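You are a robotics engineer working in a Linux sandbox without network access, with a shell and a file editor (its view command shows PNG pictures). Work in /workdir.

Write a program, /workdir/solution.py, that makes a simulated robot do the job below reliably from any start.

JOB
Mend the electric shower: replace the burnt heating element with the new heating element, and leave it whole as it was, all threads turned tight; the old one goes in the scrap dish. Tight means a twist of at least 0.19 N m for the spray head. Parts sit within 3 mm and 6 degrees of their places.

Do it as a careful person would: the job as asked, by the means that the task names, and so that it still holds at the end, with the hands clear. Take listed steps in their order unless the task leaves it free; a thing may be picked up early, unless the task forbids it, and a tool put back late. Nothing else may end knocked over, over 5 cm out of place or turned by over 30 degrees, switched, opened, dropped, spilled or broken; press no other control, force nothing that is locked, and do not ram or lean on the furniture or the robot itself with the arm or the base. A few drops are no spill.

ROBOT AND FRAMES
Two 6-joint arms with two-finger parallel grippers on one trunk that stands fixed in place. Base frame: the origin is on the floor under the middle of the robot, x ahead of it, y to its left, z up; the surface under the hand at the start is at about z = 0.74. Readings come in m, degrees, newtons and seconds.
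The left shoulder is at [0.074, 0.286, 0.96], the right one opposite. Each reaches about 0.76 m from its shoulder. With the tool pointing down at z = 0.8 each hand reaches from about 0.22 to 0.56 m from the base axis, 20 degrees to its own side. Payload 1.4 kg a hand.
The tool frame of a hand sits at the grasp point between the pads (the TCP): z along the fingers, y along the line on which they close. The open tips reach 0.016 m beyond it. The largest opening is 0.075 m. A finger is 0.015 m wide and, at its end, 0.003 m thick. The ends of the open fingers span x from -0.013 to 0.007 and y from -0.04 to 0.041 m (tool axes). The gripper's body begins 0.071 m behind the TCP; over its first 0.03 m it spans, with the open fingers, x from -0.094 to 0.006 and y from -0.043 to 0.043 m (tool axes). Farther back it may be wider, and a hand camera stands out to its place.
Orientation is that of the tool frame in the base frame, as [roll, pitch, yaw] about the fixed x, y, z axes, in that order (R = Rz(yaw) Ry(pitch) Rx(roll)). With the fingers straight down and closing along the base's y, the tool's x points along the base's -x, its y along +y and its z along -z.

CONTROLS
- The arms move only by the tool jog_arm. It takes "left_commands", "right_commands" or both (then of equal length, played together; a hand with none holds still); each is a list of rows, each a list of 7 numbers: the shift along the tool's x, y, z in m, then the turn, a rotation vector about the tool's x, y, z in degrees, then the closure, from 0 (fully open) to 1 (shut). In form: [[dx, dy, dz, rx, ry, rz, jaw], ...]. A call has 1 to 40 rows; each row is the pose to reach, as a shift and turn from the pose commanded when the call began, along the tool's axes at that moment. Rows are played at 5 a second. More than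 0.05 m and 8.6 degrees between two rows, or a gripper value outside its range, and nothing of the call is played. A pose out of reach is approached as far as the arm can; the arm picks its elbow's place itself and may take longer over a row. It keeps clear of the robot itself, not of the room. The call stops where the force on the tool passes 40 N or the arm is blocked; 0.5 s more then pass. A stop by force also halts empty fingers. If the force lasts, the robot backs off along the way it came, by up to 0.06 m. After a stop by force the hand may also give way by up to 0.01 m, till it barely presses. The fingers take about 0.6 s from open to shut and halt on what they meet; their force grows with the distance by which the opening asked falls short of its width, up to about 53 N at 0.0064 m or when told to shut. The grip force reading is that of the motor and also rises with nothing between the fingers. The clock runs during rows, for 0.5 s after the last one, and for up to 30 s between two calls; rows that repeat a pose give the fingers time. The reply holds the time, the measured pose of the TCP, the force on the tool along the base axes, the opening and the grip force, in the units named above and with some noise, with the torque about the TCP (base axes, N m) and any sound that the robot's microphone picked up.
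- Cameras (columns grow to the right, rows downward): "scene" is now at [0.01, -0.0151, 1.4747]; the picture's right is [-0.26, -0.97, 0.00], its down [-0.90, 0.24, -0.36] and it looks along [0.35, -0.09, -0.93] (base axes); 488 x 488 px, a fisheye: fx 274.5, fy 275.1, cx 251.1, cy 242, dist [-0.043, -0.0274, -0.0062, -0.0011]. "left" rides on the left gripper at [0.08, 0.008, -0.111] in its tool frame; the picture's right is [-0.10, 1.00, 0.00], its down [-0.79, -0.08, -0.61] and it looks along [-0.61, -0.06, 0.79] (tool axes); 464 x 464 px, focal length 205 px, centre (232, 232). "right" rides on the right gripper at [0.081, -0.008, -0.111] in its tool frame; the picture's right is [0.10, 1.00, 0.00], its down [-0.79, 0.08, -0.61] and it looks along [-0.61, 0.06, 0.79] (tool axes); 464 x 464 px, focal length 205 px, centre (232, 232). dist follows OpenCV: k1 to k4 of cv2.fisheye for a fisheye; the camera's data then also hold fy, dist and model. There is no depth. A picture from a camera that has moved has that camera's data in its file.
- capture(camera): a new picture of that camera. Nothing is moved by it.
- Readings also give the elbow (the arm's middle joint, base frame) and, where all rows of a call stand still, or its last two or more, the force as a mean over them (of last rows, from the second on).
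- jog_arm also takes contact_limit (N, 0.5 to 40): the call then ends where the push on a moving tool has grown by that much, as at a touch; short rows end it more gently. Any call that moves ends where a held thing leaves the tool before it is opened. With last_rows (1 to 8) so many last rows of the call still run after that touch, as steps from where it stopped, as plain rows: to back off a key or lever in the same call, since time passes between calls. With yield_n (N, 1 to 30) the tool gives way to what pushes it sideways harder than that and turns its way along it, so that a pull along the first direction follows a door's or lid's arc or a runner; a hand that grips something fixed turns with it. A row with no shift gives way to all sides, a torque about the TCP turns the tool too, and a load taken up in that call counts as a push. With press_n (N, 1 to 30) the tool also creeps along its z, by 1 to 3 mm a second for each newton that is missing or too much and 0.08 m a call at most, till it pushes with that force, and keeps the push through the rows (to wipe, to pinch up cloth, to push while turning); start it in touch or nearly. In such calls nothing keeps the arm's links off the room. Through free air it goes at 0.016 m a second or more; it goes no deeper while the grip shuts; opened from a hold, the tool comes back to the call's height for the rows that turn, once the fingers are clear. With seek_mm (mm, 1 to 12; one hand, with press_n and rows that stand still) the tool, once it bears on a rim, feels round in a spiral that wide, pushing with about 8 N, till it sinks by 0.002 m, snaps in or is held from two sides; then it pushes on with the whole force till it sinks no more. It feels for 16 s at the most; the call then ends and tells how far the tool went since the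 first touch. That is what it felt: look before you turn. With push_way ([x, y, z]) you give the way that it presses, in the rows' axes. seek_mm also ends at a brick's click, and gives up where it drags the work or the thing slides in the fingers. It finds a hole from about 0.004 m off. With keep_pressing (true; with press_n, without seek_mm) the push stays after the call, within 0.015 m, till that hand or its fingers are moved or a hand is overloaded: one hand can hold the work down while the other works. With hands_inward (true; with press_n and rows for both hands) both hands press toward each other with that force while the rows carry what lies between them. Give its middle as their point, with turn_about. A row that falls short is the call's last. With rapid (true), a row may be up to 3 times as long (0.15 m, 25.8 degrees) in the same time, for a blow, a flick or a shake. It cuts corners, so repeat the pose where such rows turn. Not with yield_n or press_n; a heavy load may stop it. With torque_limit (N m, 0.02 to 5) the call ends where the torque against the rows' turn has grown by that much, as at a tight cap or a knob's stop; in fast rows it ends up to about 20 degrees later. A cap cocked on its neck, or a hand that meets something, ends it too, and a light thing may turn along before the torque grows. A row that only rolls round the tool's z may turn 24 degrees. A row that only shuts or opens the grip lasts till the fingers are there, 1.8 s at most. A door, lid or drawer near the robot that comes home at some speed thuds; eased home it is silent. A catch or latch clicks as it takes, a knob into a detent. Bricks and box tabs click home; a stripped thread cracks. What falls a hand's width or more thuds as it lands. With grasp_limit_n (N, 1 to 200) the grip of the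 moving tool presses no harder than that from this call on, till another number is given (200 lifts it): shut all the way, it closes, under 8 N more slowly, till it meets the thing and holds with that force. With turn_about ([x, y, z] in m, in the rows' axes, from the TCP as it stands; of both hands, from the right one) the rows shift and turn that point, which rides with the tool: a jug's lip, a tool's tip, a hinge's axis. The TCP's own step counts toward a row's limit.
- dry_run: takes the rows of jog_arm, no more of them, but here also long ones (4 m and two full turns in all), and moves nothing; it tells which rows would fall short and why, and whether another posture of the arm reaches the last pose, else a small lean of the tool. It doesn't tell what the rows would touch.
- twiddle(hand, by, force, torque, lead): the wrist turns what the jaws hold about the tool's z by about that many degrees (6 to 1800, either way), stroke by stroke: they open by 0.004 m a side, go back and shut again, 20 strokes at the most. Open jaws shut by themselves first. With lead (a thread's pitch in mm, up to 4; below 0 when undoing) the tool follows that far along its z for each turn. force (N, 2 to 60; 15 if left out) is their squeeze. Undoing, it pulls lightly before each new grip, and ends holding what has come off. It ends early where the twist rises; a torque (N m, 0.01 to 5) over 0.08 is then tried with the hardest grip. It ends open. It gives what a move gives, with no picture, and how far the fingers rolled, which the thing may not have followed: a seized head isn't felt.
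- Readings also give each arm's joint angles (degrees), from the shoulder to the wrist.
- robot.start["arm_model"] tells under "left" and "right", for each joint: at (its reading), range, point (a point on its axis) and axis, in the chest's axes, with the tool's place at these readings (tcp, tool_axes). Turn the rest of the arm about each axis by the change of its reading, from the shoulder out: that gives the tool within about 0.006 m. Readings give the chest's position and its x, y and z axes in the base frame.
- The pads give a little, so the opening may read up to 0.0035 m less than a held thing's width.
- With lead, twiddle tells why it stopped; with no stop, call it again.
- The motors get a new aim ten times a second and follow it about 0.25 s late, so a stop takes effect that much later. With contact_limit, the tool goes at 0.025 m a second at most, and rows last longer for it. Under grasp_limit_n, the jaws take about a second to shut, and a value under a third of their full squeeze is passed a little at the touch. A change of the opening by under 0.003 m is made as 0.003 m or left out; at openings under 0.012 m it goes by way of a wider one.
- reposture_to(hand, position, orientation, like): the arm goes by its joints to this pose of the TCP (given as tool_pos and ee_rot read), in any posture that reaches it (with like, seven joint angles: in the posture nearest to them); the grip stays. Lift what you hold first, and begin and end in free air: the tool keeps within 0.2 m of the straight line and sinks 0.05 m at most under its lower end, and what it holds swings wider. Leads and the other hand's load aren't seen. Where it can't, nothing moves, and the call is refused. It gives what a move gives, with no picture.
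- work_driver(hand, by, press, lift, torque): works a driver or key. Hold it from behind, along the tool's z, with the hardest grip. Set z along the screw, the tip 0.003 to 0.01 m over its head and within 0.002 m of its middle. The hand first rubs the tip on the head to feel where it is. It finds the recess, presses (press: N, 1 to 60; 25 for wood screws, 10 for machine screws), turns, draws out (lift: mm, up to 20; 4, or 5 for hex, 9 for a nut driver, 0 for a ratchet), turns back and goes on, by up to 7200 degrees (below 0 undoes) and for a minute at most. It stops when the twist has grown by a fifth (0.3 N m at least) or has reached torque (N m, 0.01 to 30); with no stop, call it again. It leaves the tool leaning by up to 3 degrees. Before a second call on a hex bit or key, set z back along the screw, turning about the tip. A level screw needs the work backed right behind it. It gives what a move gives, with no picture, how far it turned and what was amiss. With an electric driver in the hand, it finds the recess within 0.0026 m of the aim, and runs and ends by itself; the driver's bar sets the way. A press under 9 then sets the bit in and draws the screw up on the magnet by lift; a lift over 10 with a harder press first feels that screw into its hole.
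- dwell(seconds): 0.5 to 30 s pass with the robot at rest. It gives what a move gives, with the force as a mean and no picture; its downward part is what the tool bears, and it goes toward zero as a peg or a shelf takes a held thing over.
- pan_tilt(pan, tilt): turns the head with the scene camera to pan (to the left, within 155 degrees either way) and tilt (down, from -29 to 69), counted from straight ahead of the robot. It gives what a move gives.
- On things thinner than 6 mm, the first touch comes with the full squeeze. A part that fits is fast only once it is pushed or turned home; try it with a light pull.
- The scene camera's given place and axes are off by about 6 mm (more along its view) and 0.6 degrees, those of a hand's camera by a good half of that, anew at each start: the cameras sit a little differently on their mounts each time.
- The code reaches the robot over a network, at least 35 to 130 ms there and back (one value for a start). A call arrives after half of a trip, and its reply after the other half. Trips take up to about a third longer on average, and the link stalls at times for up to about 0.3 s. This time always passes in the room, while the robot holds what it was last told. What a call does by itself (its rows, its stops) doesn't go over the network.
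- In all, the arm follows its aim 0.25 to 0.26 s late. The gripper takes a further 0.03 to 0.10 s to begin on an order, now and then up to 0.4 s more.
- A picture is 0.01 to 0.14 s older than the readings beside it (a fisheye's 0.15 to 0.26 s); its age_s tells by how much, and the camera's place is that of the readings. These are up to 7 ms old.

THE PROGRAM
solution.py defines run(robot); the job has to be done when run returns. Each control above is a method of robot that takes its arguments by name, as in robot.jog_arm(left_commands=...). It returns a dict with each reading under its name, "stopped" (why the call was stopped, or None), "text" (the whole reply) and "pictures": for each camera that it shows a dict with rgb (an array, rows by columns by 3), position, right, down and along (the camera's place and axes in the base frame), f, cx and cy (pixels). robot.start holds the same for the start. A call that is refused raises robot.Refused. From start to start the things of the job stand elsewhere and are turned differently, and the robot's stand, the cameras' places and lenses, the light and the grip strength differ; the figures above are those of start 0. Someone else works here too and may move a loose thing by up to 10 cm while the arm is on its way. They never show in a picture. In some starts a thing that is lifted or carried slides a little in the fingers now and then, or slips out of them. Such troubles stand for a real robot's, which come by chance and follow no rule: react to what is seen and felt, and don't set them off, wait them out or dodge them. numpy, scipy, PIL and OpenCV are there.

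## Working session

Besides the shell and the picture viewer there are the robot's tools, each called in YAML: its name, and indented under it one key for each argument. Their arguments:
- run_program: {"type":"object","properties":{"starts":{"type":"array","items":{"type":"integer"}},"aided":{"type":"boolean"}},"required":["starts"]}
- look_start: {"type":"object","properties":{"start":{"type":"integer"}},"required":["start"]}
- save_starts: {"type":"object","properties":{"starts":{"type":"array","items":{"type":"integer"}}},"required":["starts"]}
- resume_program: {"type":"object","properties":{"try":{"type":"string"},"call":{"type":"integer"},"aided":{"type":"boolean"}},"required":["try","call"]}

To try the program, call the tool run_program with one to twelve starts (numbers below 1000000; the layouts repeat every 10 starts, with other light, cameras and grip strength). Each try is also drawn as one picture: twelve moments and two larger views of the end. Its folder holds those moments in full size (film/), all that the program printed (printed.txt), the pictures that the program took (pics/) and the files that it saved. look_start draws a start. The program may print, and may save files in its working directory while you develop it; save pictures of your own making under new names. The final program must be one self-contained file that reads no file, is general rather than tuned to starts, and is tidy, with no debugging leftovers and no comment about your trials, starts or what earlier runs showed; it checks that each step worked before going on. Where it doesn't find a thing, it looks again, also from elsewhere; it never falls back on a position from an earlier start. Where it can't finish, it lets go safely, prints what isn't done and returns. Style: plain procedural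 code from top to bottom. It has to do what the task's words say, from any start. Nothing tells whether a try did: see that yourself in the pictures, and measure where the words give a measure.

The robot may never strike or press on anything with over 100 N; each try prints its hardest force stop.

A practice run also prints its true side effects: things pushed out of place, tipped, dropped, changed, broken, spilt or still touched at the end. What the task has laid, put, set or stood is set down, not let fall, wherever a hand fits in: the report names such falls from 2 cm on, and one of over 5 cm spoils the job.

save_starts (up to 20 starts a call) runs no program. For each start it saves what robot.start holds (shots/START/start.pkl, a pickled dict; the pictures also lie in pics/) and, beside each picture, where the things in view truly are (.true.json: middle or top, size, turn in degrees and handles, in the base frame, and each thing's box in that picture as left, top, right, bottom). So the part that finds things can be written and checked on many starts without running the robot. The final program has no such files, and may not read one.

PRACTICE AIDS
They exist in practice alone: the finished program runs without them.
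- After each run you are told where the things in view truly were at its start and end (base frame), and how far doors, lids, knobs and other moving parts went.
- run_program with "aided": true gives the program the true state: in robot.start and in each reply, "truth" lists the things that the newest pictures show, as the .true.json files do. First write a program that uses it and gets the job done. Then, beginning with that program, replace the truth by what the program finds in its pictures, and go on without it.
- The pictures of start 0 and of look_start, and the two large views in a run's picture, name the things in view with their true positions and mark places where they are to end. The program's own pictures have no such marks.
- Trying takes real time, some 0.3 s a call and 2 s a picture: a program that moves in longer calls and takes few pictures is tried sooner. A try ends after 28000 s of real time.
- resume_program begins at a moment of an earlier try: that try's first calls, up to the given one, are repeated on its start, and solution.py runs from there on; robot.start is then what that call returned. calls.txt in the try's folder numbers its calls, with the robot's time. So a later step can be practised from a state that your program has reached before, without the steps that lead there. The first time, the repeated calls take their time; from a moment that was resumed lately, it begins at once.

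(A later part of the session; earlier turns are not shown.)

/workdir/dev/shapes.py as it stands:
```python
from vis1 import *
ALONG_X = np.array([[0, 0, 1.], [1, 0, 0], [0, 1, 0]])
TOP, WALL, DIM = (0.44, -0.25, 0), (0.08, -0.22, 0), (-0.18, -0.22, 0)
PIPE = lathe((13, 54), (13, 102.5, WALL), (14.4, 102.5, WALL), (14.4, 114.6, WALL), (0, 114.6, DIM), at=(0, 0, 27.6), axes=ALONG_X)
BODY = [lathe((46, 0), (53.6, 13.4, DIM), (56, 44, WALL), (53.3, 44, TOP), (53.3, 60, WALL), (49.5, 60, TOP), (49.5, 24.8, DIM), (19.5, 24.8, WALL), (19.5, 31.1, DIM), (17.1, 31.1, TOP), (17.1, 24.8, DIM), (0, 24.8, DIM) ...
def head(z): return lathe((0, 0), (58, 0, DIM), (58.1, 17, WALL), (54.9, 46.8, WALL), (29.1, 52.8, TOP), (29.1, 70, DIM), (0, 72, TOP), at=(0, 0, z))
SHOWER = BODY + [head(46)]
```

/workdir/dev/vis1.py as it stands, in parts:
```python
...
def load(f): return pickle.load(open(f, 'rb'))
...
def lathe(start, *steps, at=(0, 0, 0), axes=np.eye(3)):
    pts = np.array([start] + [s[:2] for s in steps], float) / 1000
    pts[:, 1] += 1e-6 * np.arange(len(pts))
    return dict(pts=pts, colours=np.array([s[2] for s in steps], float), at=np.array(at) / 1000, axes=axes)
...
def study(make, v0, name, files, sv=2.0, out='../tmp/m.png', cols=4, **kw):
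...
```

View /workdir/tmp/m.png

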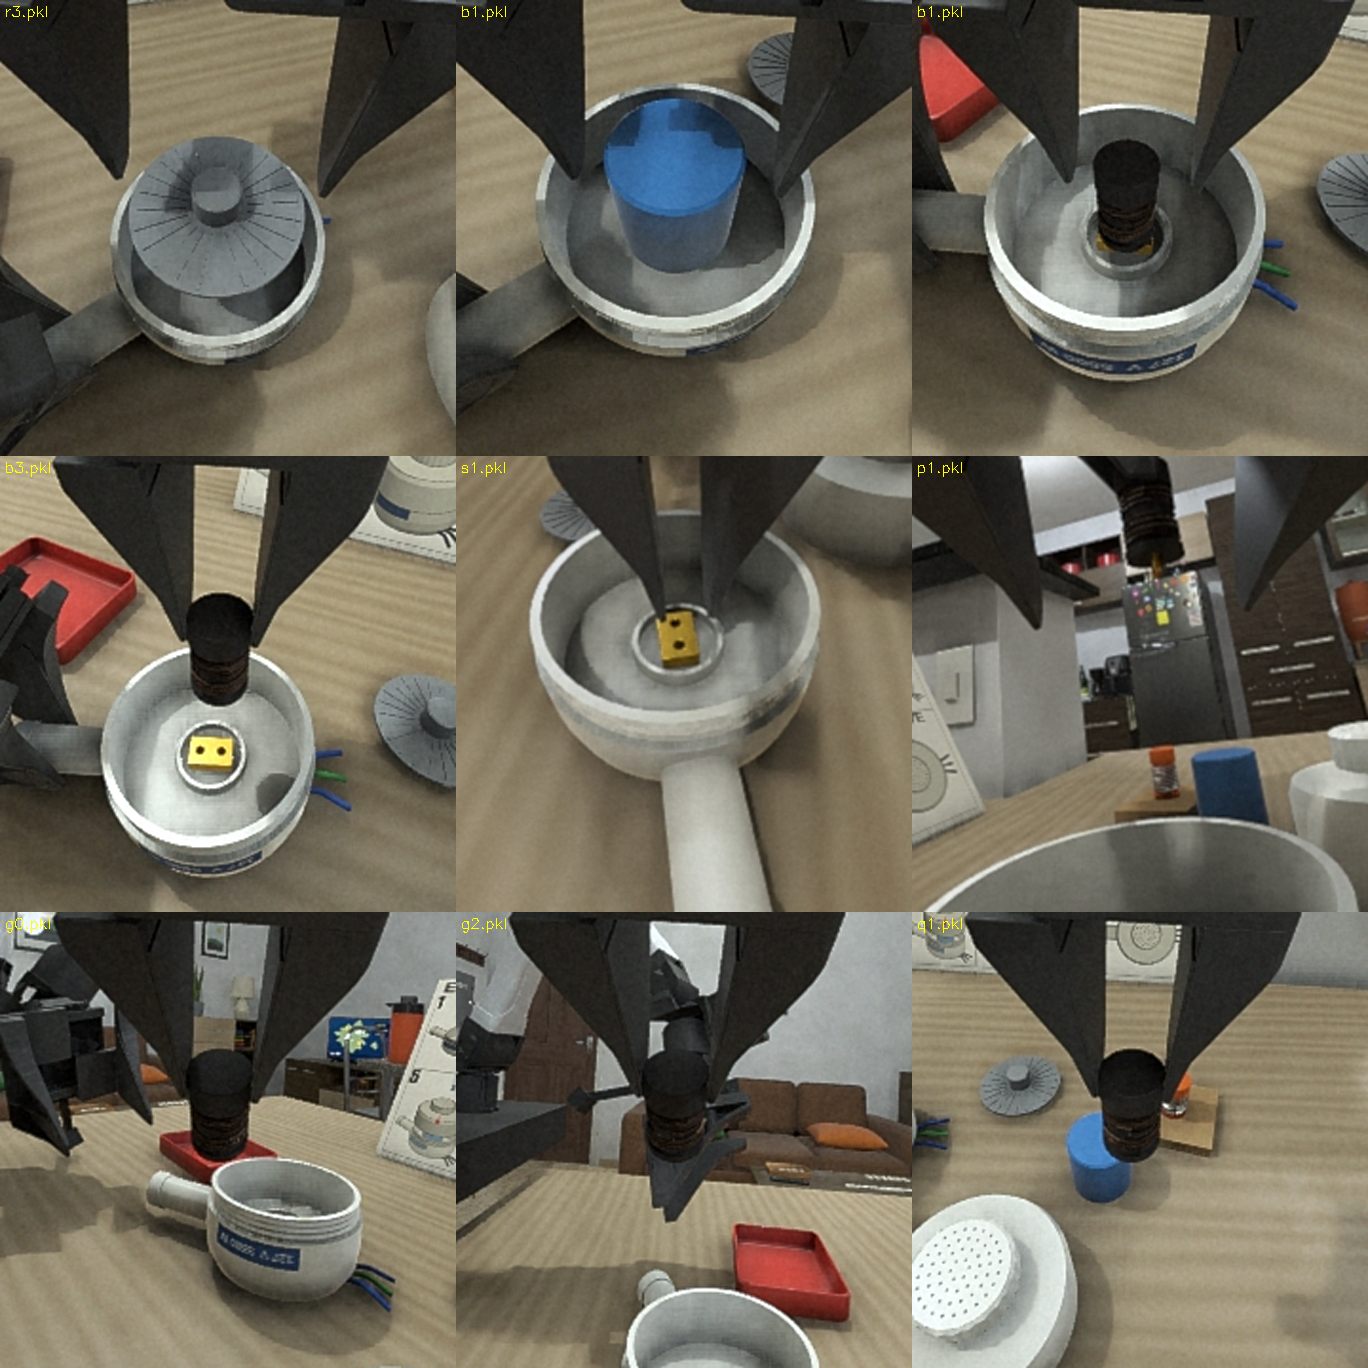

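```bash
cd /workdir/dev; cat > m9.py <<'E'
from shapes import *
for f in ('007_start5/r3', '008_start5/b1', '011_start5/b1', '011_start5/a0'):
    d = load(f'../runs/{f}.pkl'); print(f, [(t['name'], t['centre'], t['size'], t['foot_top_z']) for t in d['truth'] if 'centre' in t and t['name'] not in ('leaflet', 'scrap dish', 'card holder')])
def shower(v):
    r0, z0, r1, z1, r2, h, r3, r4, z4, r5, z5, z6, z7, r6 = v
    return [lathe((r0, z0), (r1, z1, DIM), (r2, 44, WALL), (53.3, 44, TOP), (53.3, 60, WALL)), PIPE, lathe((r3, h), (r6, 63, WALL), (r4, z4, WALL), (r5, z5, TOP), (r5, z6, DIM), (0, z7, TOP))]
study(shower, [46, 1, 53.6, 13.4, 56, 46, 58, 54.9, 92.8, 29.1, 98.8, 116, 118, 58.1], 'electric shower', [f'015_start{s}/c{k}' for s in (0, 6, 13) for k in (0, 7, 8, 10)], sv=[3, 3, 2, 3, 1, 1, 1, 1, 1, 1, 1, 1, .01, 1])
GREY, SLATE, BLUE, NAVY = (-0.05, -0.3, 0), (-0.65, -0.3, 0), (-0.08, -1.03, 0), (-0.4, -0.6, 0)
def full(v):
    r, z0, z1, z2, rk, zk = v
    return BODY + [lathe((24, 25), (24, 81, NAVY)), lathe((r, z0), (r, z1, SLATE), (rk, z2, GREY), (rk, zk, SLATE), (0, zk, GREY))]
study(full, [40, 82, 85, 85.5, 10.9, 100], 'electric shower', ['007_start5/r2', '007_start5/r3', '007_start5/r4', '007_start5/r5'], sv=2, out='../tmp/m2.png')
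cv2.imwrite('../tmp/m.png', cv2.resize(np.vstack([cv2.imread('../tmp/m.png'), cv2.imread('../tmp/m2.png')]), None, fx=0.8, fy=0.8, interpolation=cv2.INTER_AREA))
E
python3 m9.py
```

```text
007_start5/r3 [('electric shower', [0.423, -0.068, 0.77], [0.194, 0.112, 0.06], [0.74, 0.8]), ('baffle plate', [0.429, -0.084, 0.828], [0.08, 0.08, 0.025], [0.815, 0.84]), ('new heating element', [0.497, -0.357, 0.771], [0.025, 0.025, 0.049], [0.747, 0.796]), ('heating chamber', [0.429, -0.085, 0.793], [0.05, 0.05, 0.056], [0.765, 0.821]), ('spray head', [0.33, -0.237, 0.776], [0.116, 0.116, 0.072], [0.74, 0.812])]
008_start5/b1 [('electric shower', [0.423, -0.068, 0.77], [0.194, 0.112, 0.06], [0.74, 0.8]), ('baffle plate', [0.52, -0.202, 0.752], [0.08, 0.08, 0.025], [0.74, 0.765]), ('new heating element', [0.497, -0.357, 0.771], [0.025, 0.025, 0.049], [0.747, 0.796]), ('heating chamber', [0.429, -0.085, 0.793], [0.05, 0.05, 0.056], [0.765, 0.821]), ('spray head', [0.33, -0.237, 0.776], [0.116, 0.116, 0.072], [0.74, 0.812])]
011_start5/b1 [('electric shower', [0.423, -0.064, 0.77], [0.194, 0.112, 0.06], [0.74, 0.8]), ('baffle plate', [0.52, -0.202, 0.752], [0.08, 0.08, 0.025], [0.74, 0.765]), ('new heating element', [0.497, -0.357, 0.771], [0.025, 0.025, 0.049], [0.747, 0.796]), ('heating chamber', [0.431, -0.298, 0.768], [0.05, 0.05, 0.056], [0.74, 0.796]), ('spray head', [0.33, -0.237, 0.776], [0.116, 0.116, 0.072], [0.74, 0.812]), ('burnt heating element', [0.43, -0.081, 0.791], [0.025, 0.025, 0.049], [0.766, 0.815])]
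011_start5/a0 [('electric shower', [0.42, -0.058, 0.774], [0.194, 0.112, 0.06], [0.724, 0.824]), ('baffle plate', [0.52, -0.202, 0.752], [0.08, 0.08, 0.025], [0.74, 0.765]), ('new heating element', [0.497, -0.357, 0.771], [0.025, 0.025, 0.049], [0.747, 0.796]), ('heating chamber', [0.431, -0.087, 0.866], [0.05, 0.05, 0.056], [0.836, 0.896]), ('spray head', [0.33, -0.237, 0.776], [0.116, 0.116, 0.072], [0.74, 0.812]), ('burnt heating element', [0.426, -0.071, 0.797], [0.025, 0.025, 0.049], [0.77, 0.824])]
shape [ 41.88  -7.53  54.79  13.62  57.77  45.83  58.61  55.45  93.12  29.44  99.28 116.62 118.    58.93] 
  sd [0.37 0.4  0.12 0.19 0.17 0.3  0.12 0.09 0.09 0.06 0.1  0.11 0.01 0.11] 
  support {0: (0.24, 14), 1: (0.66, 40), 2: (0.51, 17), 50: (0.44, 16), 51: (0.74, 22), 102: (0.41, 11), 103: (0.6, 26), 150: (0.58, 18), 152: (0.45, 9), 200: (0.29, 25), 201: (0.78, 7), 202: (0.89, 88), 203: (0.79, 37), 204: (0.78, 73), 250: (0.82, 13), 251: (0.41, 27), 252: (0.12, 0), 253: (0.52, 15)}
015_start0/c0 [14.6 -4.   0.6] [-2.6 -2.7  3.5] 0.81
015_start0/c7 [20.7 -2.7  3.6] [-2.5 -3.6  2.1] 0.73
015_start0/c8 [19.4 -7.4  8.5] [-3.  -3.2  1.3] 0.6
015_start0/c10 [12.8 -4.9  5.3] [-3.2 -2.5  2.9] 0.62
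015_start6/c0 [ -1.  -11.1 -10.5] [-2.2  2.2 -0.9] 0.79
015_start6/c7 [ -4.1  -7.7 -15.2] [-1.5  3.2  1.3] 0.73
015_start6/c8 [  1.   -2.4 -20.1] [-0.9  3.5 -1.3] 0.66
015_start6/c10 [  5.6  -8.  -17. ] [-1.5  2.5 -1. ] 0.63
015_start13/c0 [-1.   6.4  2.7] [-0.2 -1.3  3.1] 0.81
015_start13/c7 [5.1 1.9 3.4] [-0.3 -2.4  1.4] 0.76
015_start13/c8 [2.8 1.8 3.6] [-1.2 -2.3  0.8] 0.6
015_start13/c10 [-1.9  6.6  2.1] [-1.2 -1.3  2.7] 0.63
{0: [-0.77, -0.01, -0.0], 1: [-0.2, -0.14, -0.02], 2: [-0.1, -0.16, -0.02], 100: [0.17, -0.19, -0.02], 102: [0.27, -0.19, -0.02], 200: [0.02, -0.15, -0.02], 201: [0.07, -0.17, -0.02], 202: [0.44, -0.26, -0.03], 203: [-0.03, -0.2, -0.02], 204: [0.46, -0.3, -0.03]}
shape [39.86 81.09 83.42 83.8  10.93 98.75] 
  sd [0.05 0.33 0.12 0.21 0.09 0.2 ] 
  support {1: (0.75, 22), 2: (0.56, 49), 3: (0.15, 26), 4: (0.83, 70), 5: (0.89, 70), 6: (0.16, 27), 51: (0.65, 22), 53: (0.2, 2), 55: (0.67, 1), 100: (0.49, 2), 102: (0.25, 13), 103: (0.12, 28), 150: (0.54, 41), 152: (0.21, 12), 200: (0.49, 11), 250: (0.7, 6), 300: (0.14, 31), 301: (0.66, 94), 302: (0.82, 23), 303: (0.87, 17), 350: (0.37, 4), 352: (0.51, 9)}
007_start5/r2 [-6.4  4.3 -2. ] [0.6 0.8 1.9] 0.62
007_start5/r3 [-4.2  2.2 -1.7] [0.3 0.6 1.8] 0.59
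007_start5/r4 [-0.1 -0.5 -4.1] [-0.4 -0.1  1.7] 0.64
007_start5/r5 [-6.1 -1.6 -0.6] [-0.5  0.4  1.5] 0.58
{1: [-0.26, -0.11, -0.02], 2: [-0.07, -0.2, -0.02], 3: [-0.07, -0.18, -0.01], 4: [0.38, -0.24, -0.02], 5: [-0.24, -0.26, -0.02], 6: [-0.53, -0.25, -0.02], 100: [-0.51, -0.19, -0.02], 101: [-1.05, -0.22, -0.03], 102: [-1.13, -0.19, -0.03], 200: [-0.75, -0.54, -0.04], 300: [-0.07, -0.29, -0.03], 301: [0.1, -0.31, -0.03], 302: [-0.57, -0.31, -0.03], 303: [0.1, -0.31, -0.03]}
```

View /workdir/tmp/m.png

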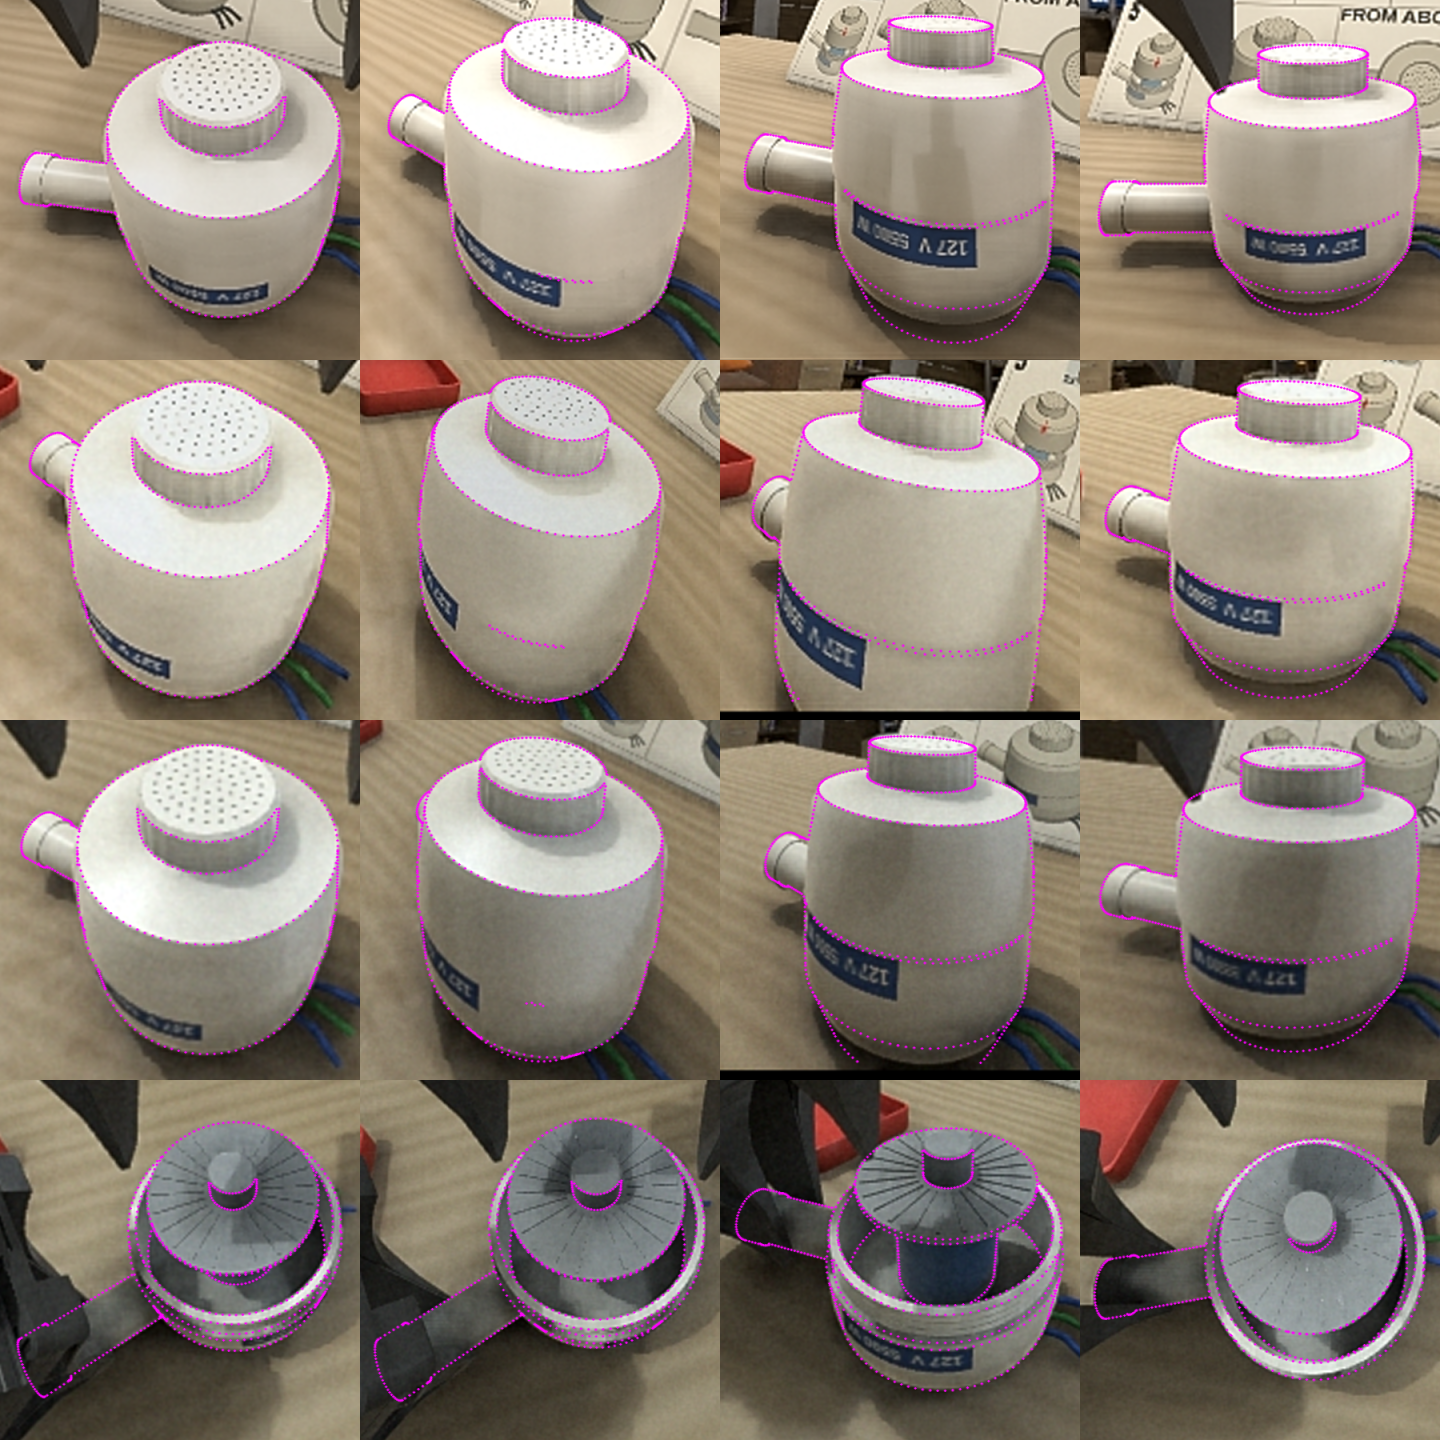

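```bash
mkdir -p /workdir/src; cd /workdir/src; cat > a_base.py <<'E'
"""Mend the electric shower: open it, change the heating element and close it again.

Things are found by fitting their outlines, drawn as solids of revolution, to the pictures.
Poses are 4 x 4 matrices in the base frame. Drawings are in mm, everything else is in m.
A step that does not work out raises RuntimeError and is then tried again.
"""
import cv2
import numpy as np
from scipy.optimize import least_squares
from scipy.spatial.transform import Rotation

TABLE_Z = 0.74
UP = np.array([0.0, 0.0, 1.0])
JOB = {}   # the robot and what is known of the things on the table
ARMS = {}  # state of each arm


# ---------------------------------------------------------------- poses

def pose(place=(0, 0, 0), axes=np.eye(3)):
    T = np.eye(4)
    T[:3, :3], T[:3, 3] = axes, place
    return T


def turn(order, angles):
    return pose(axes=Rotation.from_euler(order, angles, degrees=True).as_matrix())


def inverse(T):
    return np.linalg.inv(T)


def apply(T, points):
    return np.asarray(points) @ T[:3, :3].T + T[:3, 3]


def raised(T, height):
    return pose(UP * height) @ T


def gap(A, B):
    """Shift and rotation vector that lead from pose A to pose B."""
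    return np.r_[B[:3, 3] - A[:3, 3], cv2.Rodrigues(B[:3, :3] @ A[:3, :3].T)[0].ravel()]


def nudged(T, change):
    return pose(T[:3, 3] + change[:3], cv2.Rodrigues(np.array(change[3:], float))[0] @ T[:3, :3])


def length(vector):
    return float(np.linalg.norm(vector))


def unit(vectors):
    return vectors / (np.linalg.norm(vectors, axis=-1, keepdims=True) + 1e-12)


def bearing(vector):
    return float(np.degrees(np.arctan2(vector[1], vector[0])))


def wrapped(angle, period=360):
    return (angle + period / 2) % period - period / 2


def upright(place, yaw=0.0):
    return pose(place) @ turn('z', yaw)


def tilt(T):
    return float(np.degrees(np.arccos(np.clip(T[2, 2], -1, 1))))


def require(condition, trouble):
    if not condition:
        raise RuntimeError(trouble)


# ---------------------------------------------------------------- arms

JOINTS = [0, 1, 3, 4, 5, 6]
STIFFNESS = np.array([80, 80, 80, 10, 10, 10.0])  # N m per radian
PAD = np.array([-0.0025, 0.0, 0.010])             # middle of the finger pads in the tool frame
OPEN = 0.075
OTHER = {'left': 'right', 'right': 'left'}
REST = {'left': (0.25, 0.34, 0.97), 'right': (0.25, -0.38, 0.97)}
MOUNT = {'left': pose((0.080, 0.008, -0.111)) @ turn('xyz', (-37.76, 0, 95.59)),
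         'right': pose((0.081, -0.008, -0.111)) @ turn('xyz', (-37.76, 0, 84.41))}


def pointing(place, yaw, lean=0.0):
    """Tool pose with the pads at a place and the fingers down, leaning toward the yaw."""
    return pose(place) @ turn('yz', (180 - lean, yaw)) @ pose(-PAD)


def set_up(robot):
    start = robot.start
    chest = pose(start['chest position'], np.array(start['chest axes']).T)
    JOB.clear()
    JOB['robot'] = robot
    for hand in OTHER:
        model = start['arm_model'][hand]
        axis, point, at, limits = (np.array(model[key], float)[JOINTS] for key in ('axis', 'point', 'at', 'range'))
        axes = Rotation.from_matrix(np.array(model['tool_axes']).T).as_matrix()
        ARMS[hand] = dict(axis=unit(axis @ chest[:3, :3].T), point=apply(chest, point), at=np.radians(at),
                          limits=np.radians(limits), tool=chest @ pose(model['tcp'], axes),
                          offset=np.zeros(6), mount=MOUNT[hand], jaw=0.0, held=None)
    take_readings(start)
    for hand in OTHER:
        aim_where_it_is(hand)


def forward(hand, angles):
    """Tool pose and Jacobian for these joint angles."""
    arm, T, axes, points = ARMS[hand], np.eye(4), [], []
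    for axis, point, angle in zip(arm['axis'], arm['point'], angles - arm['at']):
        axes.append(T[:3, :3] @ axis)
        points.append(apply(T, point))
        R = cv2.Rodrigues(axis * angle)[0]
        T = T @ pose(point - R @ point, R)
    T = T @ arm['tool']
    return T, np.hstack([np.cross(axes, T[:3, 3] - np.array(points)), axes]).T


def solve(hand, goal, angles, margin=-10):
    """Joint angles for a tool pose, a margin away from the stops, and whether they reach it."""
    arm = ARMS[hand]
    low, high = (arm['limits'] + arm['offset'][:, None] + np.radians([margin, -margin])).T
    low[2] = max(low[2], np.radians(2 + 2 * margin))
    weight = np.array([1, 1, 1, 0.2, 0.2, 0.2])
    for _ in range(40):
        T, J = forward(hand, angles)
        miss, J = gap(T, goal) * weight, J * weight[:, None]
        if length(miss) < 2e-5:
            break
        change = np.linalg.solve(J.T @ J + 1e-5 * np.eye(6), J.T @ miss)
        angles = np.clip(angles + change / max(1, length(change) / 0.4), low, high)
    return angles, length(miss) < 5e-4


def reachable(hand, *goals, margin=6):
    arm = ARMS[hand]
    return all(solve(hand, goal, np.radians([facing(hand, goal[:3, 3]), 10, 100, 50, 90, 0]) + arm['offset'], margin)[1]
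               for goal in goals)


def facing(hand, place):
    """Direction in which the arm stretches to get to a place."""
    return bearing(place[:2] - ARMS[hand]['point'][0][:2])


def take_readings(reply):
    for hand, arm in ARMS.items():
        read = pose(reply[hand + '_tool_pos']) @ turn('xyz', reply[hand + '_ee_rot'])
        arm['angles'] = solve(hand, read, np.radians(reply[hand + '_joint angles'])[JOINTS])[0]
        arm['width'] = reply[hand + '_width']
    JOB['reply'] = reply


def tool(hand):
    """Where the tool truly is: the joint readings corrected by their measured offsets."""
    return forward(hand, ARMS[hand]['angles'] + ARMS[hand]['offset'])[0]


def aim_where_it_is(hand):
    arm = ARMS[hand]
    arm.update(sent=forward(hand, arm['angles'])[0], aim=tool(hand), push=np.zeros(3))


def path(hand, *goals, push=(0, 0, 0), step=0.03, swing=6.0, rows=1):
    """Motor poses from the present aim through the goals, while the soft joints build up a push."""
    arm, stations = ARMS[hand], []
    for start, goal in zip((arm['aim'],) + goals, goals):
        change = gap(start, goal)
        count = int(np.ceil(max(rows, length(change[:3]) / step, np.degrees(length(change[3:])) / swing)))
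        stations += [nudged(start, change * (k + 1) / count) for k in range(count)]
    angles, poses = arm['angles'] + arm['offset'], []
    for station, force in zip(stations, np.linspace(arm['push'], push, len(stations) + 1)[1:]):
        angles, reached = solve(hand, station, angles, 0)
        require(reached, f'a place is out of reach of the {hand} hand')
        poses.append(forward(hand, angles - arm['offset'] + force @ forward(hand, angles)[1][:3] / STIFFNESS)[0])
    arm.update(aim=goals[-1], push=np.array(push, float))
    return poses


def play(paths, **options):
    """Run the paths of one or both hands; returns why they were stopped, if a limit was asked for."""
    count = max(len(poses) for poses in paths.values())
    for first in range(0, count, 40):
        commands = {}
        for hand, poses in paths.items():
            arm = ARMS[hand]
            piece = (poses + poses[-1:] * count)[first:min(first + 40, count)]
            changes = [gap(np.eye(4), inverse(arm['sent']) @ T) for T in piece]
            commands[hand + '_commands'] = [np.r_[x[:3], np.degrees(x[3:]), arm['jaw']].tolist() for x in changes]
            arm['sent'] = piece[-1]
        take_readings(JOB['robot'].jog_arm(**commands, **options))
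        stopped = JOB['reply']['stopped']
        if stopped:
            for hand in paths:
                aim_where_it_is(hand)
            require(options, f'a move was stopped: {stopped}')
            return stopped
    return None


def move(hand, *goals, **how):
    play({hand: path(hand, *goals, **how)})


def jaws(hand, opening):
    ARMS[hand]['jaw'] = float(np.clip(1 - opening / OPEN, 0, 1))
    play({hand: [ARMS[hand]['sent']]})


def grip(hand, width, name):
    jaws(hand, 0)
    require(-0.006 < ARMS[hand]['width'] - width < 0.003, f'the fingers missed the {name}')


def travel(hand, goal, height):
    """Go to a pose by way of a safe height."""
    start = ARMS[hand]['aim']
    stations = [raised(T, height - T[2, 3]) for T in (start, goal) if T[2, 3] < height - 0.002]
    move(hand, *stations, goal, step=0.035)


def settle(hand, goal, tolerance=0.001, way=UP):
    """Come to a pose along a way, aiming off until friction leaves the tool on that line."""
    aim = goal
    for _ in range(5):
        move(hand, pose(way * 0.008) @ aim, aim, step=0.02)
        miss = gap(tool(hand), goal)
        if length(np.cross(miss[:3], way)) < tolerance:
            return nudged(aim, 0.5 * miss) @ inverse(goal)
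        aim = nudged(aim, 0.8 * miss)
    return aim @ inverse(goal)


def rest(*hands):
    for hand in hands:
        start = ARMS[hand]['aim']
        if start[2, 3] < 0.9:
            move(hand, raised(start, 0.9 - start[2, 3]))
    play({hand: path(hand, pointing(REST[hand], 0)) for hand in hands})
E
cat > b_vision.py <<'E'


# ---------------------------------------------------------------- drawings of the things

# Colours are logarithms against the table: brightness, red over blue, green over the two.
MIX = np.array([[1 / 3, 1 / 3, 1 / 3], [1, 0, -1], [-0.5, 1, -0.5]], np.float32)
WOOD, WHITE, WALL, SHADE = (0, 0, 0), (0.44, -0.25, 0), (0.08, -0.22, 0), (-0.18, -0.22, 0)
GREY, SLATE, BLUE, NAVY = (0, -0.3, 0), (-0.6, -0.3, 0), (-0.08, -1.03, 0), (-0.5, -0.6, 0)
ORANGE, RUST, COIL = (-0.15, 0.78, -0.12), (-0.7, 1.0, -0.12), (-0.45, 0, 0)
BLACK, BRASS, CARD, RED = (-1.2, -0.15, 0), (-0.1, 0.9, 0.3), (-0.05, 0.23, 0.03), (-0.2, 0.5, -0.35)


def lathe(start, *steps, at=np.eye(4), outlined=True):
    """Solid of revolution from a start (radius, height) by steps (radius, height, colour)."""
    profile = np.array([start] + [step[:2] for step in steps], float) / 1000
    profile[:, 1] += 1e-6 * np.arange(len(profile))
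    return dict(profile=profile, colours=np.array([step[2] for step in steps], float), at=at, outlined=outlined)


def placed(shape, T):
    return [dict(solid, at=T @ solid['at']) for solid in shape]


def element_shape(top, side, coil):
    return [lathe((0, 7), (12.2, 7, side), (12.2, 14, side), (11.5, 14, side), (11.5, 35.6, coil),
                  (12.2, 35.6, side), (12.2, 49, side), (0, 49, top))]


PIN_PLACES = [pose((x, 0, 0)) for x in (-0.006, 0.006)]
PINS = [lathe((0, 0), (1.6, 0, BRASS), (1.6, 7, BRASS), at=at) for at in PIN_PLACES]
BODY = [lathe((46, 0), (53.6, 13.4, WOOD), (56, 44, WALL), (53.3, 44, WALL), (53.3, 60, WALL), (49.5, 60, WHITE),
              (49.5, 24.8, SHADE), (19.5, 24.8, SHADE), (19.5, 31.1, SLATE), (17.1, 31.1, WALL), (17.1, 24.8, SLATE),
              (0, 24.8, SLATE)),
        lathe((13, 54), (13, 102.5, WALL), (14.4, 102.5, WALL), (14.4, 114.6, WALL), (0, 114.6, SHADE),
              at=pose((0, 0, 0.0276)) @ turn('y', 90)),
        lathe((10.5, 25), (10.5, 32.8, BRASS), (0, 32.8, BRASS), outlined=False)]
BODY += [lathe((2.3, 33), (0, 33, BLACK), at=at) for at in PIN_PLACES]
PIPE_GRIP, PIPE_WIDTH = (0.086, 0, 0.026), 0.026

# seat: height of the part's foot in the shower; grip: height on the part where the pads hold it, width: its width there.
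HEAD = dict(name='spray head', seat=0.046, grip=0.0625, width=0.058, lean=0, radius=0.058, height=0.072, colour=WHITE,
            shape=[lathe((0, 0), (58, 0, SHADE), (58.1, 17, WALL), (54.9, 46.8, WALL), (29.1, 52.8, WHITE),
                         (29.1, 70, SHADE), (0, 72, WHITE))])
BAFFLE = dict(name='baffle plate', seat=0.075, grip=0.020, width=0.022, lean=10, radius=0.040, height=0.025, colour=GREY,
              shape=[lathe((0, 6), (40, 6, SLATE), (40, 9, GREY), (10.9, 9.4, GREY), (10.9, 25, SLATE), (0, 25, GREY))])
CHAMBER = dict(name='heating chamber', seat=0.025, grip=0.042, width=0.049, lean=10, radius=0.025, height=0.056, colour=BLUE,
               shape=[lathe((0, 0), (24, 0, NAVY), (24, 53, NAVY), (25, 53, NAVY), (25, 56, NAVY), (0, 56, BLUE))])
BURNT = dict(name='burnt element', seat=0.026, grip=0.0425, width=0.0245, lean=10, radius=0.0122, height=0.049, colour=BLACK,
             shape=element_shape(BLACK, BLACK, BLACK))
NEW = dict(BURNT, name='new element', colour=ORANGE, shape=element_shape(ORANGE, RUST, COIL))


def shower_shape(*parts):
    return BODY + [solid for part in parts for solid in placed(part['shape'], pose(UP * part['seat']))]


def finger_lines(side, width):
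    """Outer edge, tip and inner edge of one finger as the hand's camera sees them, in the tool frame."""
    outer = [(5.7, 3.3, 13), (5.8, 6.9, -9), (5.8, 14.4, -28), (5.9, 22, -46)]
    lines = outer, [(3.7, 0.8, 18.3), (3.7, 1.6, 18.3)], [(-34.2, 0, -25), (-10.6, 0, 10)]
    return [(np.array(line) / 1000 + (0, width / 2, 0)) * (1, side, 1) for line in lines]


# ---------------------------------------------------------------- pictures

SIZE = 464
PIXELS = np.stack(np.meshgrid(np.arange(SIZE), np.arange(SIZE)), axis=-1).astype(float)


def project(cam, points):
    X = (points - cam['at'][:3, 3]) @ cam['at'][:3, :3]
    return X[..., :2] / np.maximum(X[..., 2:], 1e-3) * cam['f'] + cam['centre']


def rays(cam, pixels):
    ahead = np.ones(pixels.shape[:-1] + (1,))
    return unit(np.concatenate([(pixels - cam['centre']) / cam['f'], ahead], axis=-1) @ cam['at'][:3, :3].T)


def at_height(cam, pixels, z):
    eye, ways = cam['at'][:3, 3], rays(cam, pixels)
    return eye + ways * (z - eye[2]) / np.minimum(ways[..., 2:], -1e-3)


def sample(image, pixels):
    flat = pixels.reshape(-1, 2).astype(np.float32)
    grid = np.vstack([flat, np.zeros((-len(flat) % 1024, 2), np.float32)]).reshape(-1, 1024, 2)
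    values = cv2.remap(image, grid, None, cv2.INTER_LINEAR, borderMode=cv2.BORDER_REPLICATE)
    return values.reshape((-1,) + image.shape[2:])[:len(flat)].reshape(pixels.shape[:-1] + image.shape[2:])


def camera(name, at=None):
    picture = JOB['robot'].capture(camera=name)['pictures'][name]
    if at is None:
        axes = np.array([picture['right'], picture['down'], picture['along']]).T
        at = pose(picture['position'], Rotation.from_matrix(axes).as_matrix())
    return dict(at=at, f=picture['f'], centre=np.array([picture['cx'], picture['cy']]) - 0.5, data=picture,
                image=cv2.GaussianBlur(picture['rgb'].astype(np.float32), (0, 0), 0.6) + 12,
                hidden=np.zeros((SIZE, SIZE), np.uint8))


def look(hand):
    """Picture of a hand's camera, with the fingers of both hands marked as hiding things."""
    cam = camera(hand, tool(hand) @ ARMS[hand]['mount'])
    for owner, arm in ARMS.items():
        for side in (1, -1):
            y = arm['width'] / 2
            root = np.array([(x, y + out, -0.07) for x in (0.006, -0.045) for out in (0, 0.025)]) * (1, side, 1)
            outer, tip, inner = finger_lines(side, arm['width'])
            for corners in ((outer[:2], tip, inner), (outer[1:], inner[:1], root)):
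                points = apply(tool(owner), np.vstack(corners))
                if apply(inverse(cam['at']), points)[:, 2].min() > 0.01:
                    cv2.fillConvexPoly(cam['hidden'], cv2.convexHull(project(cam, points).round().astype(np.int32)), 1)
    cam['hidden'][int(project(cam, apply(tool(hand), (-0.094, 0, -0.071)))[1]):] = 1
    cam['hidden'] = cv2.dilate(cam['hidden'], np.ones((3, 3)))
    return cam


def overview():
    """Scene picture redrawn as if its camera looked straight down, with colours against the table."""
    fisheye = camera('scene')
    data, (cx, cy) = fisheye['data'], fisheye['centre']
    cam = dict(fisheye, at=pose(fisheye['at'][:3, 3]) @ turn('xz', (180, -90)), f=320.0, centre=np.array([232.0, 420.0]))
    ways = rays(cam, PIXELS) @ fisheye['at'][:3, :3]
    lens = np.array([[data['f'], 0, cx], [0, data['fy'], cy], [0, 0, 1]])
    pixels = cv2.fisheye.projectPoints(ways.reshape(-1, 1, 3), np.zeros(3), np.zeros(3), lens, np.array(data['dist'], float))[0]
    cam['image'] = sample(fisheye['image'], pixels.reshape(SIZE, SIZE, 2))
    ground = at_height(cam, PIXELS, TABLE_Z)
    cam['table'] = (np.abs(ground[..., 0] - 0.45) < 0.28) & (np.abs(ground[..., 1]) < 0.52)
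    colours = np.log(cam['image']) @ MIX.T
    cam['colours'] = colours - np.median(colours[cam['table']], axis=0)
    return cam


# ---------------------------------------------------------------- fitting outlines

def cast(shape, eye, ways):
    """Distance and colour of what each ray from the eye meets first."""
    depth, colour = np.full(len(ways), np.inf), np.zeros((len(ways), 3))
    for solid in shape:
        start, v = apply(inverse(solid['at']), eye), ways @ solid['at'][:3, :3]
        (r0, z0), (r1, z1) = solid['profile'][:-1].T[:, :, None], solid['profile'][1:].T[:, :, None]
        slope, ahead = (r1 - r0) / (z1 - z0), -(v @ start)
        o = start + ahead[:, None] * v
        radius, growth = r0 + slope * (o[:, 2] - z0), slope * v[:, 2]
        a = v[:, 0] ** 2 + v[:, 1] ** 2 - growth ** 2
        b = o[:, 0] * v[:, 0] + o[:, 1] * v[:, 1] - radius * growth
        c = o[:, 0] ** 2 + o[:, 1] ** 2 - radius ** 2
        with np.errstate(invalid='ignore', divide='ignore'):
            for sign in (-1, 1):
                t = (-b + sign * np.sqrt(b * b - a * c)) / a
                z = o[:, 2] + t * v[:, 2]
                t = np.where(((z - z0) * (z - z1) <= 0) & (t + ahead > 0), t + ahead, np.inf)
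                nearer = t.min(axis=0) < depth
                depth[nearer], colour[nearer] = t.min(axis=0)[nearer], solid['colours'][t.argmin(axis=0)[nearer]]
    return depth, colour


def contour(solid, eye, spacing=0.003):
    """Points and directions along a solid's rims and along its sides as seen from the eye."""
    e, profile, points, ways = apply(inverse(solid['at']), eye), solid['profile'], [], []
    for r, z in profile[profile[:, 0] > 0]:
        a = np.linspace(0, 2 * np.pi, int(2 * np.pi * np.sqrt(r * 0.05) / spacing) + 1, endpoint=False)
        points.append(np.c_[r * np.cos(a), r * np.sin(a), z + 0 * a])
        ways.append(np.c_[-np.sin(a), np.cos(a), 0 * a])
    for (r0, z0), (r1, z1) in zip(profile, profile[1:]):
        cosine = (r0 + (r1 - r0) / (z1 - z0) * (e[2] - z0)) / (np.hypot(e[0], e[1]) + 1e-9)
        if abs(z1 - z0) > 0.001 and abs(cosine) < 0.99:
            count = int(np.hypot(r1 - r0, z1 - z0) / (0.5 * spacing)) + 1
            for a in np.arctan2(e[1], e[0]) + np.arccos(cosine) * np.array([1, -1]):
                foot, top = (np.array([r * np.cos(a), r * np.sin(a), z]) for r, z in ((r0, z0), (r1, z1)))
                points.append(np.linspace(foot, top, 2 * count + 1)[1::2])
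                ways.append(np.tile(top - foot, (count, 1)))
    return apply(solid['at'], np.vstack(points)), np.vstack(ways) @ solid['at'][:3, :3].T


def across(cam, points, ways):
    pixels = project(cam, points)
    return pixels, unit(project(cam, points + 1e-4 * unit(ways)) - pixels)[:, ::-1] * (-1, 1)


def outline(cam, shape, behind=(), all_of_it=False):
    """Visible outline of a shape: points, pixels, normals and the colour step to expect across it."""
    eye, scene = cam['at'][:3, 3], list(shape) + list(behind)
    points, ways = (np.vstack(x) for x in zip(*(contour(solid, eye) for solid in shape if solid['outlined'])))
    pixels, normals = across(cam, points, ways)
    beside = [rays(cam, pixels + side * normals) for side in (-0.7, 0.7)]
    depth, colour = cast(scene, eye, np.vstack(beside + [unit(points - eye)]))
    before, after, _ = np.split(colour, 3)
    seen = (np.linalg.norm(after - before, axis=1) > 0.1) & ((pixels > 3) & (pixels < SIZE - 4)).all(axis=1)
    seen &= np.split(depth, 3)[2] > np.linalg.norm(points - eye, axis=1) - 0.002
    if not all_of_it:
        seen &= sample(cam['hidden'], pixels) == 0
    return points[seen], pixels[seen], normals[seen], unit(after - before)[seen]


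def find_edges(cam, edges, reach, faint):
    """How far from each outline pixel the picture has the expected step, how surely, and how that moves with the point."""
    points, pixels, normals, steps = edges
    s = np.arange(-np.ceil(2.2 * reach) - 1.5, np.ceil(2.2 * reach) + 1.6, 0.5)
    line, along = pixels[:, None] + s[:, None] * normals[:, None], (normals[:, ::-1] * (1, -1))[:, None]
    values = sample(cam['image'], np.stack([line - along, line, line + along])).mean(axis=0)
    change = (values[:, 2:] - values[:, :-2]) / values.mean(axis=1, keepdims=True) @ MIX.T
    match = (change * steps[:, None]).sum(axis=2)
    a, b, c = match[:, :-2], match[:, 1:-1], match[:, 2:]
    offsets = s[2:-2] + np.clip(0.25 * (a - c) / np.minimum(a - 2 * b + c, -1e-9), -0.5, 0.5)
    weights = np.where((b > a) & (b >= c) & (b > 0), b ** 2 / (b ** 2 + faint ** 2), 0) * np.exp(-0.5 * (offsets / reach) ** 2)
    best = np.arange(len(pixels)), weights.argmax(axis=1)
    X = apply(inverse(cam['at']), points)
    slopes = np.c_[normals, -(normals * X[:, :2]).sum(axis=1) / X[:, 2]] * cam['f'] / X[:, 2:]
    return offsets[best], weights[best], slopes @ cam['at'][:3, :3].T


def align(views, guess, spread, reaches=(4, 3, 3, 2, 2, 1.5, 1, 1), faint=0.04):
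    """Pose at which the edges that views(pose) expects lie on those of the pictures, and the share of them found.

    spread tells how far the guess may be off: along x, y, z in mm, then about x, y, z in degrees.
    """
    T, prior = guess, 1 / np.r_[np.array(spread[:3]) / 1000, np.radians(spread[3:])] ** 2
    for reach in reaches:
        pairs = views(T)
        points = np.vstack([edges[0] for _, edges in pairs])
        if len(points) < 15:
            return T, 0.0
        offsets, weights, slopes = (np.concatenate(x) for x in zip(*(find_edges(*pair, reach, faint) for pair in pairs)))
        J, change = np.c_[slopes, np.cross(points - T[:3, 3], slopes)], np.zeros(6)
        for _ in range(4):
            w = weights / (reach ** 2 + ((offsets - J @ change) / 0.6) ** 2)
            change = np.linalg.solve(J.T * w @ J + np.diag(prior), J.T @ (w * offsets) + prior * gap(T, guess))
        T = nudged(T, change)
    return T, float(weights.mean())


def fit(cam, shape, guess, spread, behind=(), **how):
    return align(lambda T: [(cam, outline(cam, placed(shape, T), behind))], guess, spread, **how)


def search(cam, shape, guesses, spread, behind=(), window=20, scales=(1.0,)):
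    """Slide the outline over the picture around each guess and fit it at the best places."""
    if 'gradient' not in cam:
        small = cv2.pyrDown(np.log(cam['image']) @ MIX.T)
        gradient = np.dstack([cv2.Sobel(small, cv2.CV_32F, 1, 0), cv2.Sobel(small, cv2.CV_32F, 0, 1)]) / 8
        gradient /= np.sqrt((gradient ** 2).sum(axis=2, keepdims=True) + 0.05 ** 2)
        cam['gradient'] = np.pad(gradient * (1 - cam['hidden'][::2, ::2, None]), ((60, 60), (60, 60), (0, 0)))
    eye, found = cam['at'][:3, 3], []
    for guess in guesses:
        for scale in scales:
            place = eye + (guess[:3, 3] - eye) * scale
            _, pixels, normals, steps = outline(cam, placed(shape, pose(place, guess[:3, :3])), behind, all_of_it=True)
            votes = np.zeros((2 * window + 1,) * 2, np.float32)
            for (u, v), edge in zip(np.round(pixels / 2).astype(int) + 60, np.c_[steps * normals[:, :1], steps * normals[:, 1:]]):
                votes += cam['gradient'][v - window:v + window + 1, u - window:u + window + 1] @ edge.astype(np.float32)
            peaks = np.argwhere(votes == cv2.dilate(votes, np.ones((5, 5))))
            for v, u in peaks[np.argsort(-votes[tuple(peaks.T)])[:3]]:
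                pixel = project(cam, place) + 2 * (np.array([u, v]) - window)
                moved = at_height(cam, pixel, place[2]) if spread[2] < 5 else eye + rays(cam, pixel) * length(place - eye)
                found.append((votes[v, u] / (len(pixels) + 20), pose(moved, guess[:3, :3])))
    found.sort(key=lambda entry: -entry[0])
    return max((fit(cam, shape, T, spread, behind) for _, T in found[:4]), key=lambda result: result[1])


# ---------------------------------------------------------------- calibration

def calibrate_camera(hand):
    """Find how the camera sits on its mount from where it sees the hand's own fingers."""
    shots = []
    for opening in (0.025, OPEN):
        jaws(hand, opening)
        shots.append((camera(hand, MOUNT[hand]), ARMS[hand]['width']))

    def finger_edges(cam, width, T):
        points, ways = [], []
        for side in (1, -1):
            for line, count in zip(finger_lines(side, width), (14, 4, 25)):
                for a, b in zip(line, line[1:]):
                    points.append(np.linspace(a, b, 2 * count + 1)[1::2])
                    ways.append(np.tile((a - b) * side, (count, 1)))
        points = apply(T, np.vstack(points))
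        return (points, *across(cam, points, np.vstack(ways)), np.tile([1.0, 0, 0], (len(points), 1)))

    T, share = align(lambda T: [(cam, finger_edges(cam, width, T)) for cam, width in shots], np.eye(4),
                     (3, 3, 3, 0.25, 0.25, 0.25), reaches=(10, 10, 8, 6, 4, 3, 2, 1.5, 1, 1), faint=0.15)
    require(share > 0.4, f'the {hand} camera does not see its fingers clearly')
    ARMS[hand]['mount'] = inverse(T) @ MOUNT[hand]


def calibrate_joints(hand, views, shower, doubt):
    """Joint offsets under which all views (joint angles, shower in the tool frame) show one upright shower."""
    yaw, noise = bearing(shower[:3, 0]), np.r_[[0.0015] * 3, np.radians([0.5, 0.5, 1.0])]

    def standing(x):
        return upright(np.r_[shower[:2, 3] + x[6:8], TABLE_Z], yaw + x[8])

    def misses(x):
        seen = [gap(standing(x), forward(hand, angles + x[:6])[0] @ relative) / noise for angles, relative in views]
        return np.concatenate(seen + [x[:6] / np.radians(3), x[6:8] / doubt, x[8:] / (500 * doubt)])

    x = least_squares(misses, np.zeros(9), x_scale=[0.05] * 6 + [0.01, 0.01, 3]).x
    arm = ARMS[hand]
    arm['offset'] = x[:6]
    arm['aim'] = forward(hand, solve(hand, arm['sent'], arm['angles'])[0] + arm['offset'])[0]
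    return standing(x)
E
python3 - <<'E'
import pickle
d=pickle.load(open('/workdir/shots/0/start.pkl','rb')); print([k for k in d if k not in('arm_model',)]); print({k:(v if k!='rgb' else v.shape) for k,v in d['pictures']['scene'].items()})
for s in range(0,20,3):
    d=pickle.load(open(f'/workdir/shots/{s}/start.pkl','rb')); print({k:v for k,v in d.items() if 'chest' in k}, d['arm_model']['left']['point'][0], d['arm_model']['left']['range'], d['left_tool_pos'], d['right_tool_pos'])
E
```

```text
['stopped', 'text', 'time', 'left_tool_pos', 'left_ee_rot', 'left_wrist_force', 'left_torque', 'left_width', 'left_gripper_force', 'left_joint angles', 'left_elbow', 'right_tool_pos', 'right_ee_rot', 'right_wrist_force', 'right_torque', 'right_width', 'right_gripper_force', 'right_joint angles', 'right_elbow', 'chest position', 'chest axes', 'head pan, tilt', 'pictures']
{'position': array([ 0.01  , -0.0151,  1.4747]), 'right': array([-0.2598, -0.9657,  0.    ]), 'down': array([-0.9   ,  0.2421, -0.3624]), 'along': array([ 0.3499, -0.0941, -0.932 ]), 'f': 274.5, 'cx': 251.1, 'cy': 242.0, 'fy': 275.1, 'dist': array([-0.043 , -0.0274, -0.0062, -0.0011]), 'model': 'fisheye', 'age_s': 0.238, 'rgb': (488, 488, 3)}
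{'chest position': [0.0001, 0.0001, 0.96], 'chest axes': [[1.0, -0.0004, 0.0], [0.0004, 1.0, 0.0], [0.0, 0.0, 1.0]]} [0.06, 0.3, -0.0409] [[-148.0, 173.0], [-88.0, 118.0], [0.0, 0.0], [2.0, 175.0], [-88.0, 88.0], [2.0, 178.0], [-118.0, 118.0]] [0.2639, 0.0653, 0.9703] [0.3196, -0.2319, 0.9706]
{'chest position': [-0.0001, -0.0001, 0.96], 'chest axes': [[1.0, -0.0004, 0.0], [0.0004, 1.0, 0.0], [0.0, 0.0, 1.0]]} [0.06, 0.3, -0.0409] [[-148.0, 173.0], [-88.0, 118.0], [0.0, 0.0], [2.0, 175.0], [-88.0, 88.0], [2.0, 178.0], [-118.0, 118.0]] [0.3204, 0.093, 0.9705] [0.3165, -0.236, 0.9705]
{'chest position': [0.0001, 0.0, 0.9598], 'chest axes': [[1.0, -0.0004, 0.0], [0.0004, 1.0, 0.0], [0.0, 0.0, 1.0]]} [0.06, 0.3, -0.0409] [[-148.0, 173.0], [-88.0, 118.0], [0.0, 0.0], [2.0, 175.0], [-88.0, 88.0], [2.0, 178.0], [-118.0, 118.0]] [0.334, 0.2108, 0.9936] [0.302, -0.1333, 0.9706]
{'chest position': [0.0001, -0.0002, 0.9598], 'chest axes': [[1.0, -0.0004, 0.0], [0.0004, 1.0, 0.0], [0.0, 0.0, 1.0]]} [0.06, 0.3, -0.0409] [[-148.0, 173.0], [-88.0, 118.0], [0.0, 0.0], [2.0, 175.0], [-88.0, 88.0], [2.0, 178.0], [-118.0, 118.0]] [0.3212, 0.0931, 0.9712] [0.3493, -0.1926, 0.969]
{'chest position': [0.0001, -0.0001, 0.9599], 'chest axes': [[1.0, -0.0004, 0.0], [0.0004, 1.0, 0.0], [0.0, 0.0, 1.0]]} [0.06, 0.3, -0.0409] [[-148.0, 173.0], [-88.0, 118.0], [0.0, 0.0], [2.0, 175.0], [-88.0, 88.0], [2.0, 178.0], [-118.0, 118.0]] [0.2733, 0.021, 0.9964] [0.2736, -0.1915, 1.0216]
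{'chest position': [0.0001, -0.0002, 0.9599], 'chest axes': [[1.0, -0.0004, 0.0], [0.0004, 1.0, 0.0], [0.0, 0.0, 1.0]]} [0.06, 0.3, -0.0409] [[-148.0, 173.0], [-88.0, 118.0], [0.0, 0.0], [2.0, 175.0], [-88.0, 88.0], [2.0, 178.0], [-118.0, 118.0]] [0.2743, 0.0197, 0.9712] [0.3141, -0.2388, 0.9704]
{'chest position': [-0.0001, -0.0001, 0.9599], 'chest axes': [[1.0, -0.0004, 0.0], [0.0004, 1.0, 0.0], [0.0, 0.0, 1.0]]} [0.06, 0.3, -0.0409] [[-148.0, 173.0], [-88.0, 118.0], [0.0, 0.0], [2.0, 175.0], [-88.0, 88.0], [2.0, 178.0], [-118.0, 118.0]] [0.2635, 0.0699, 1.0098] [0.3021, -0.1435, 0.9707]
```

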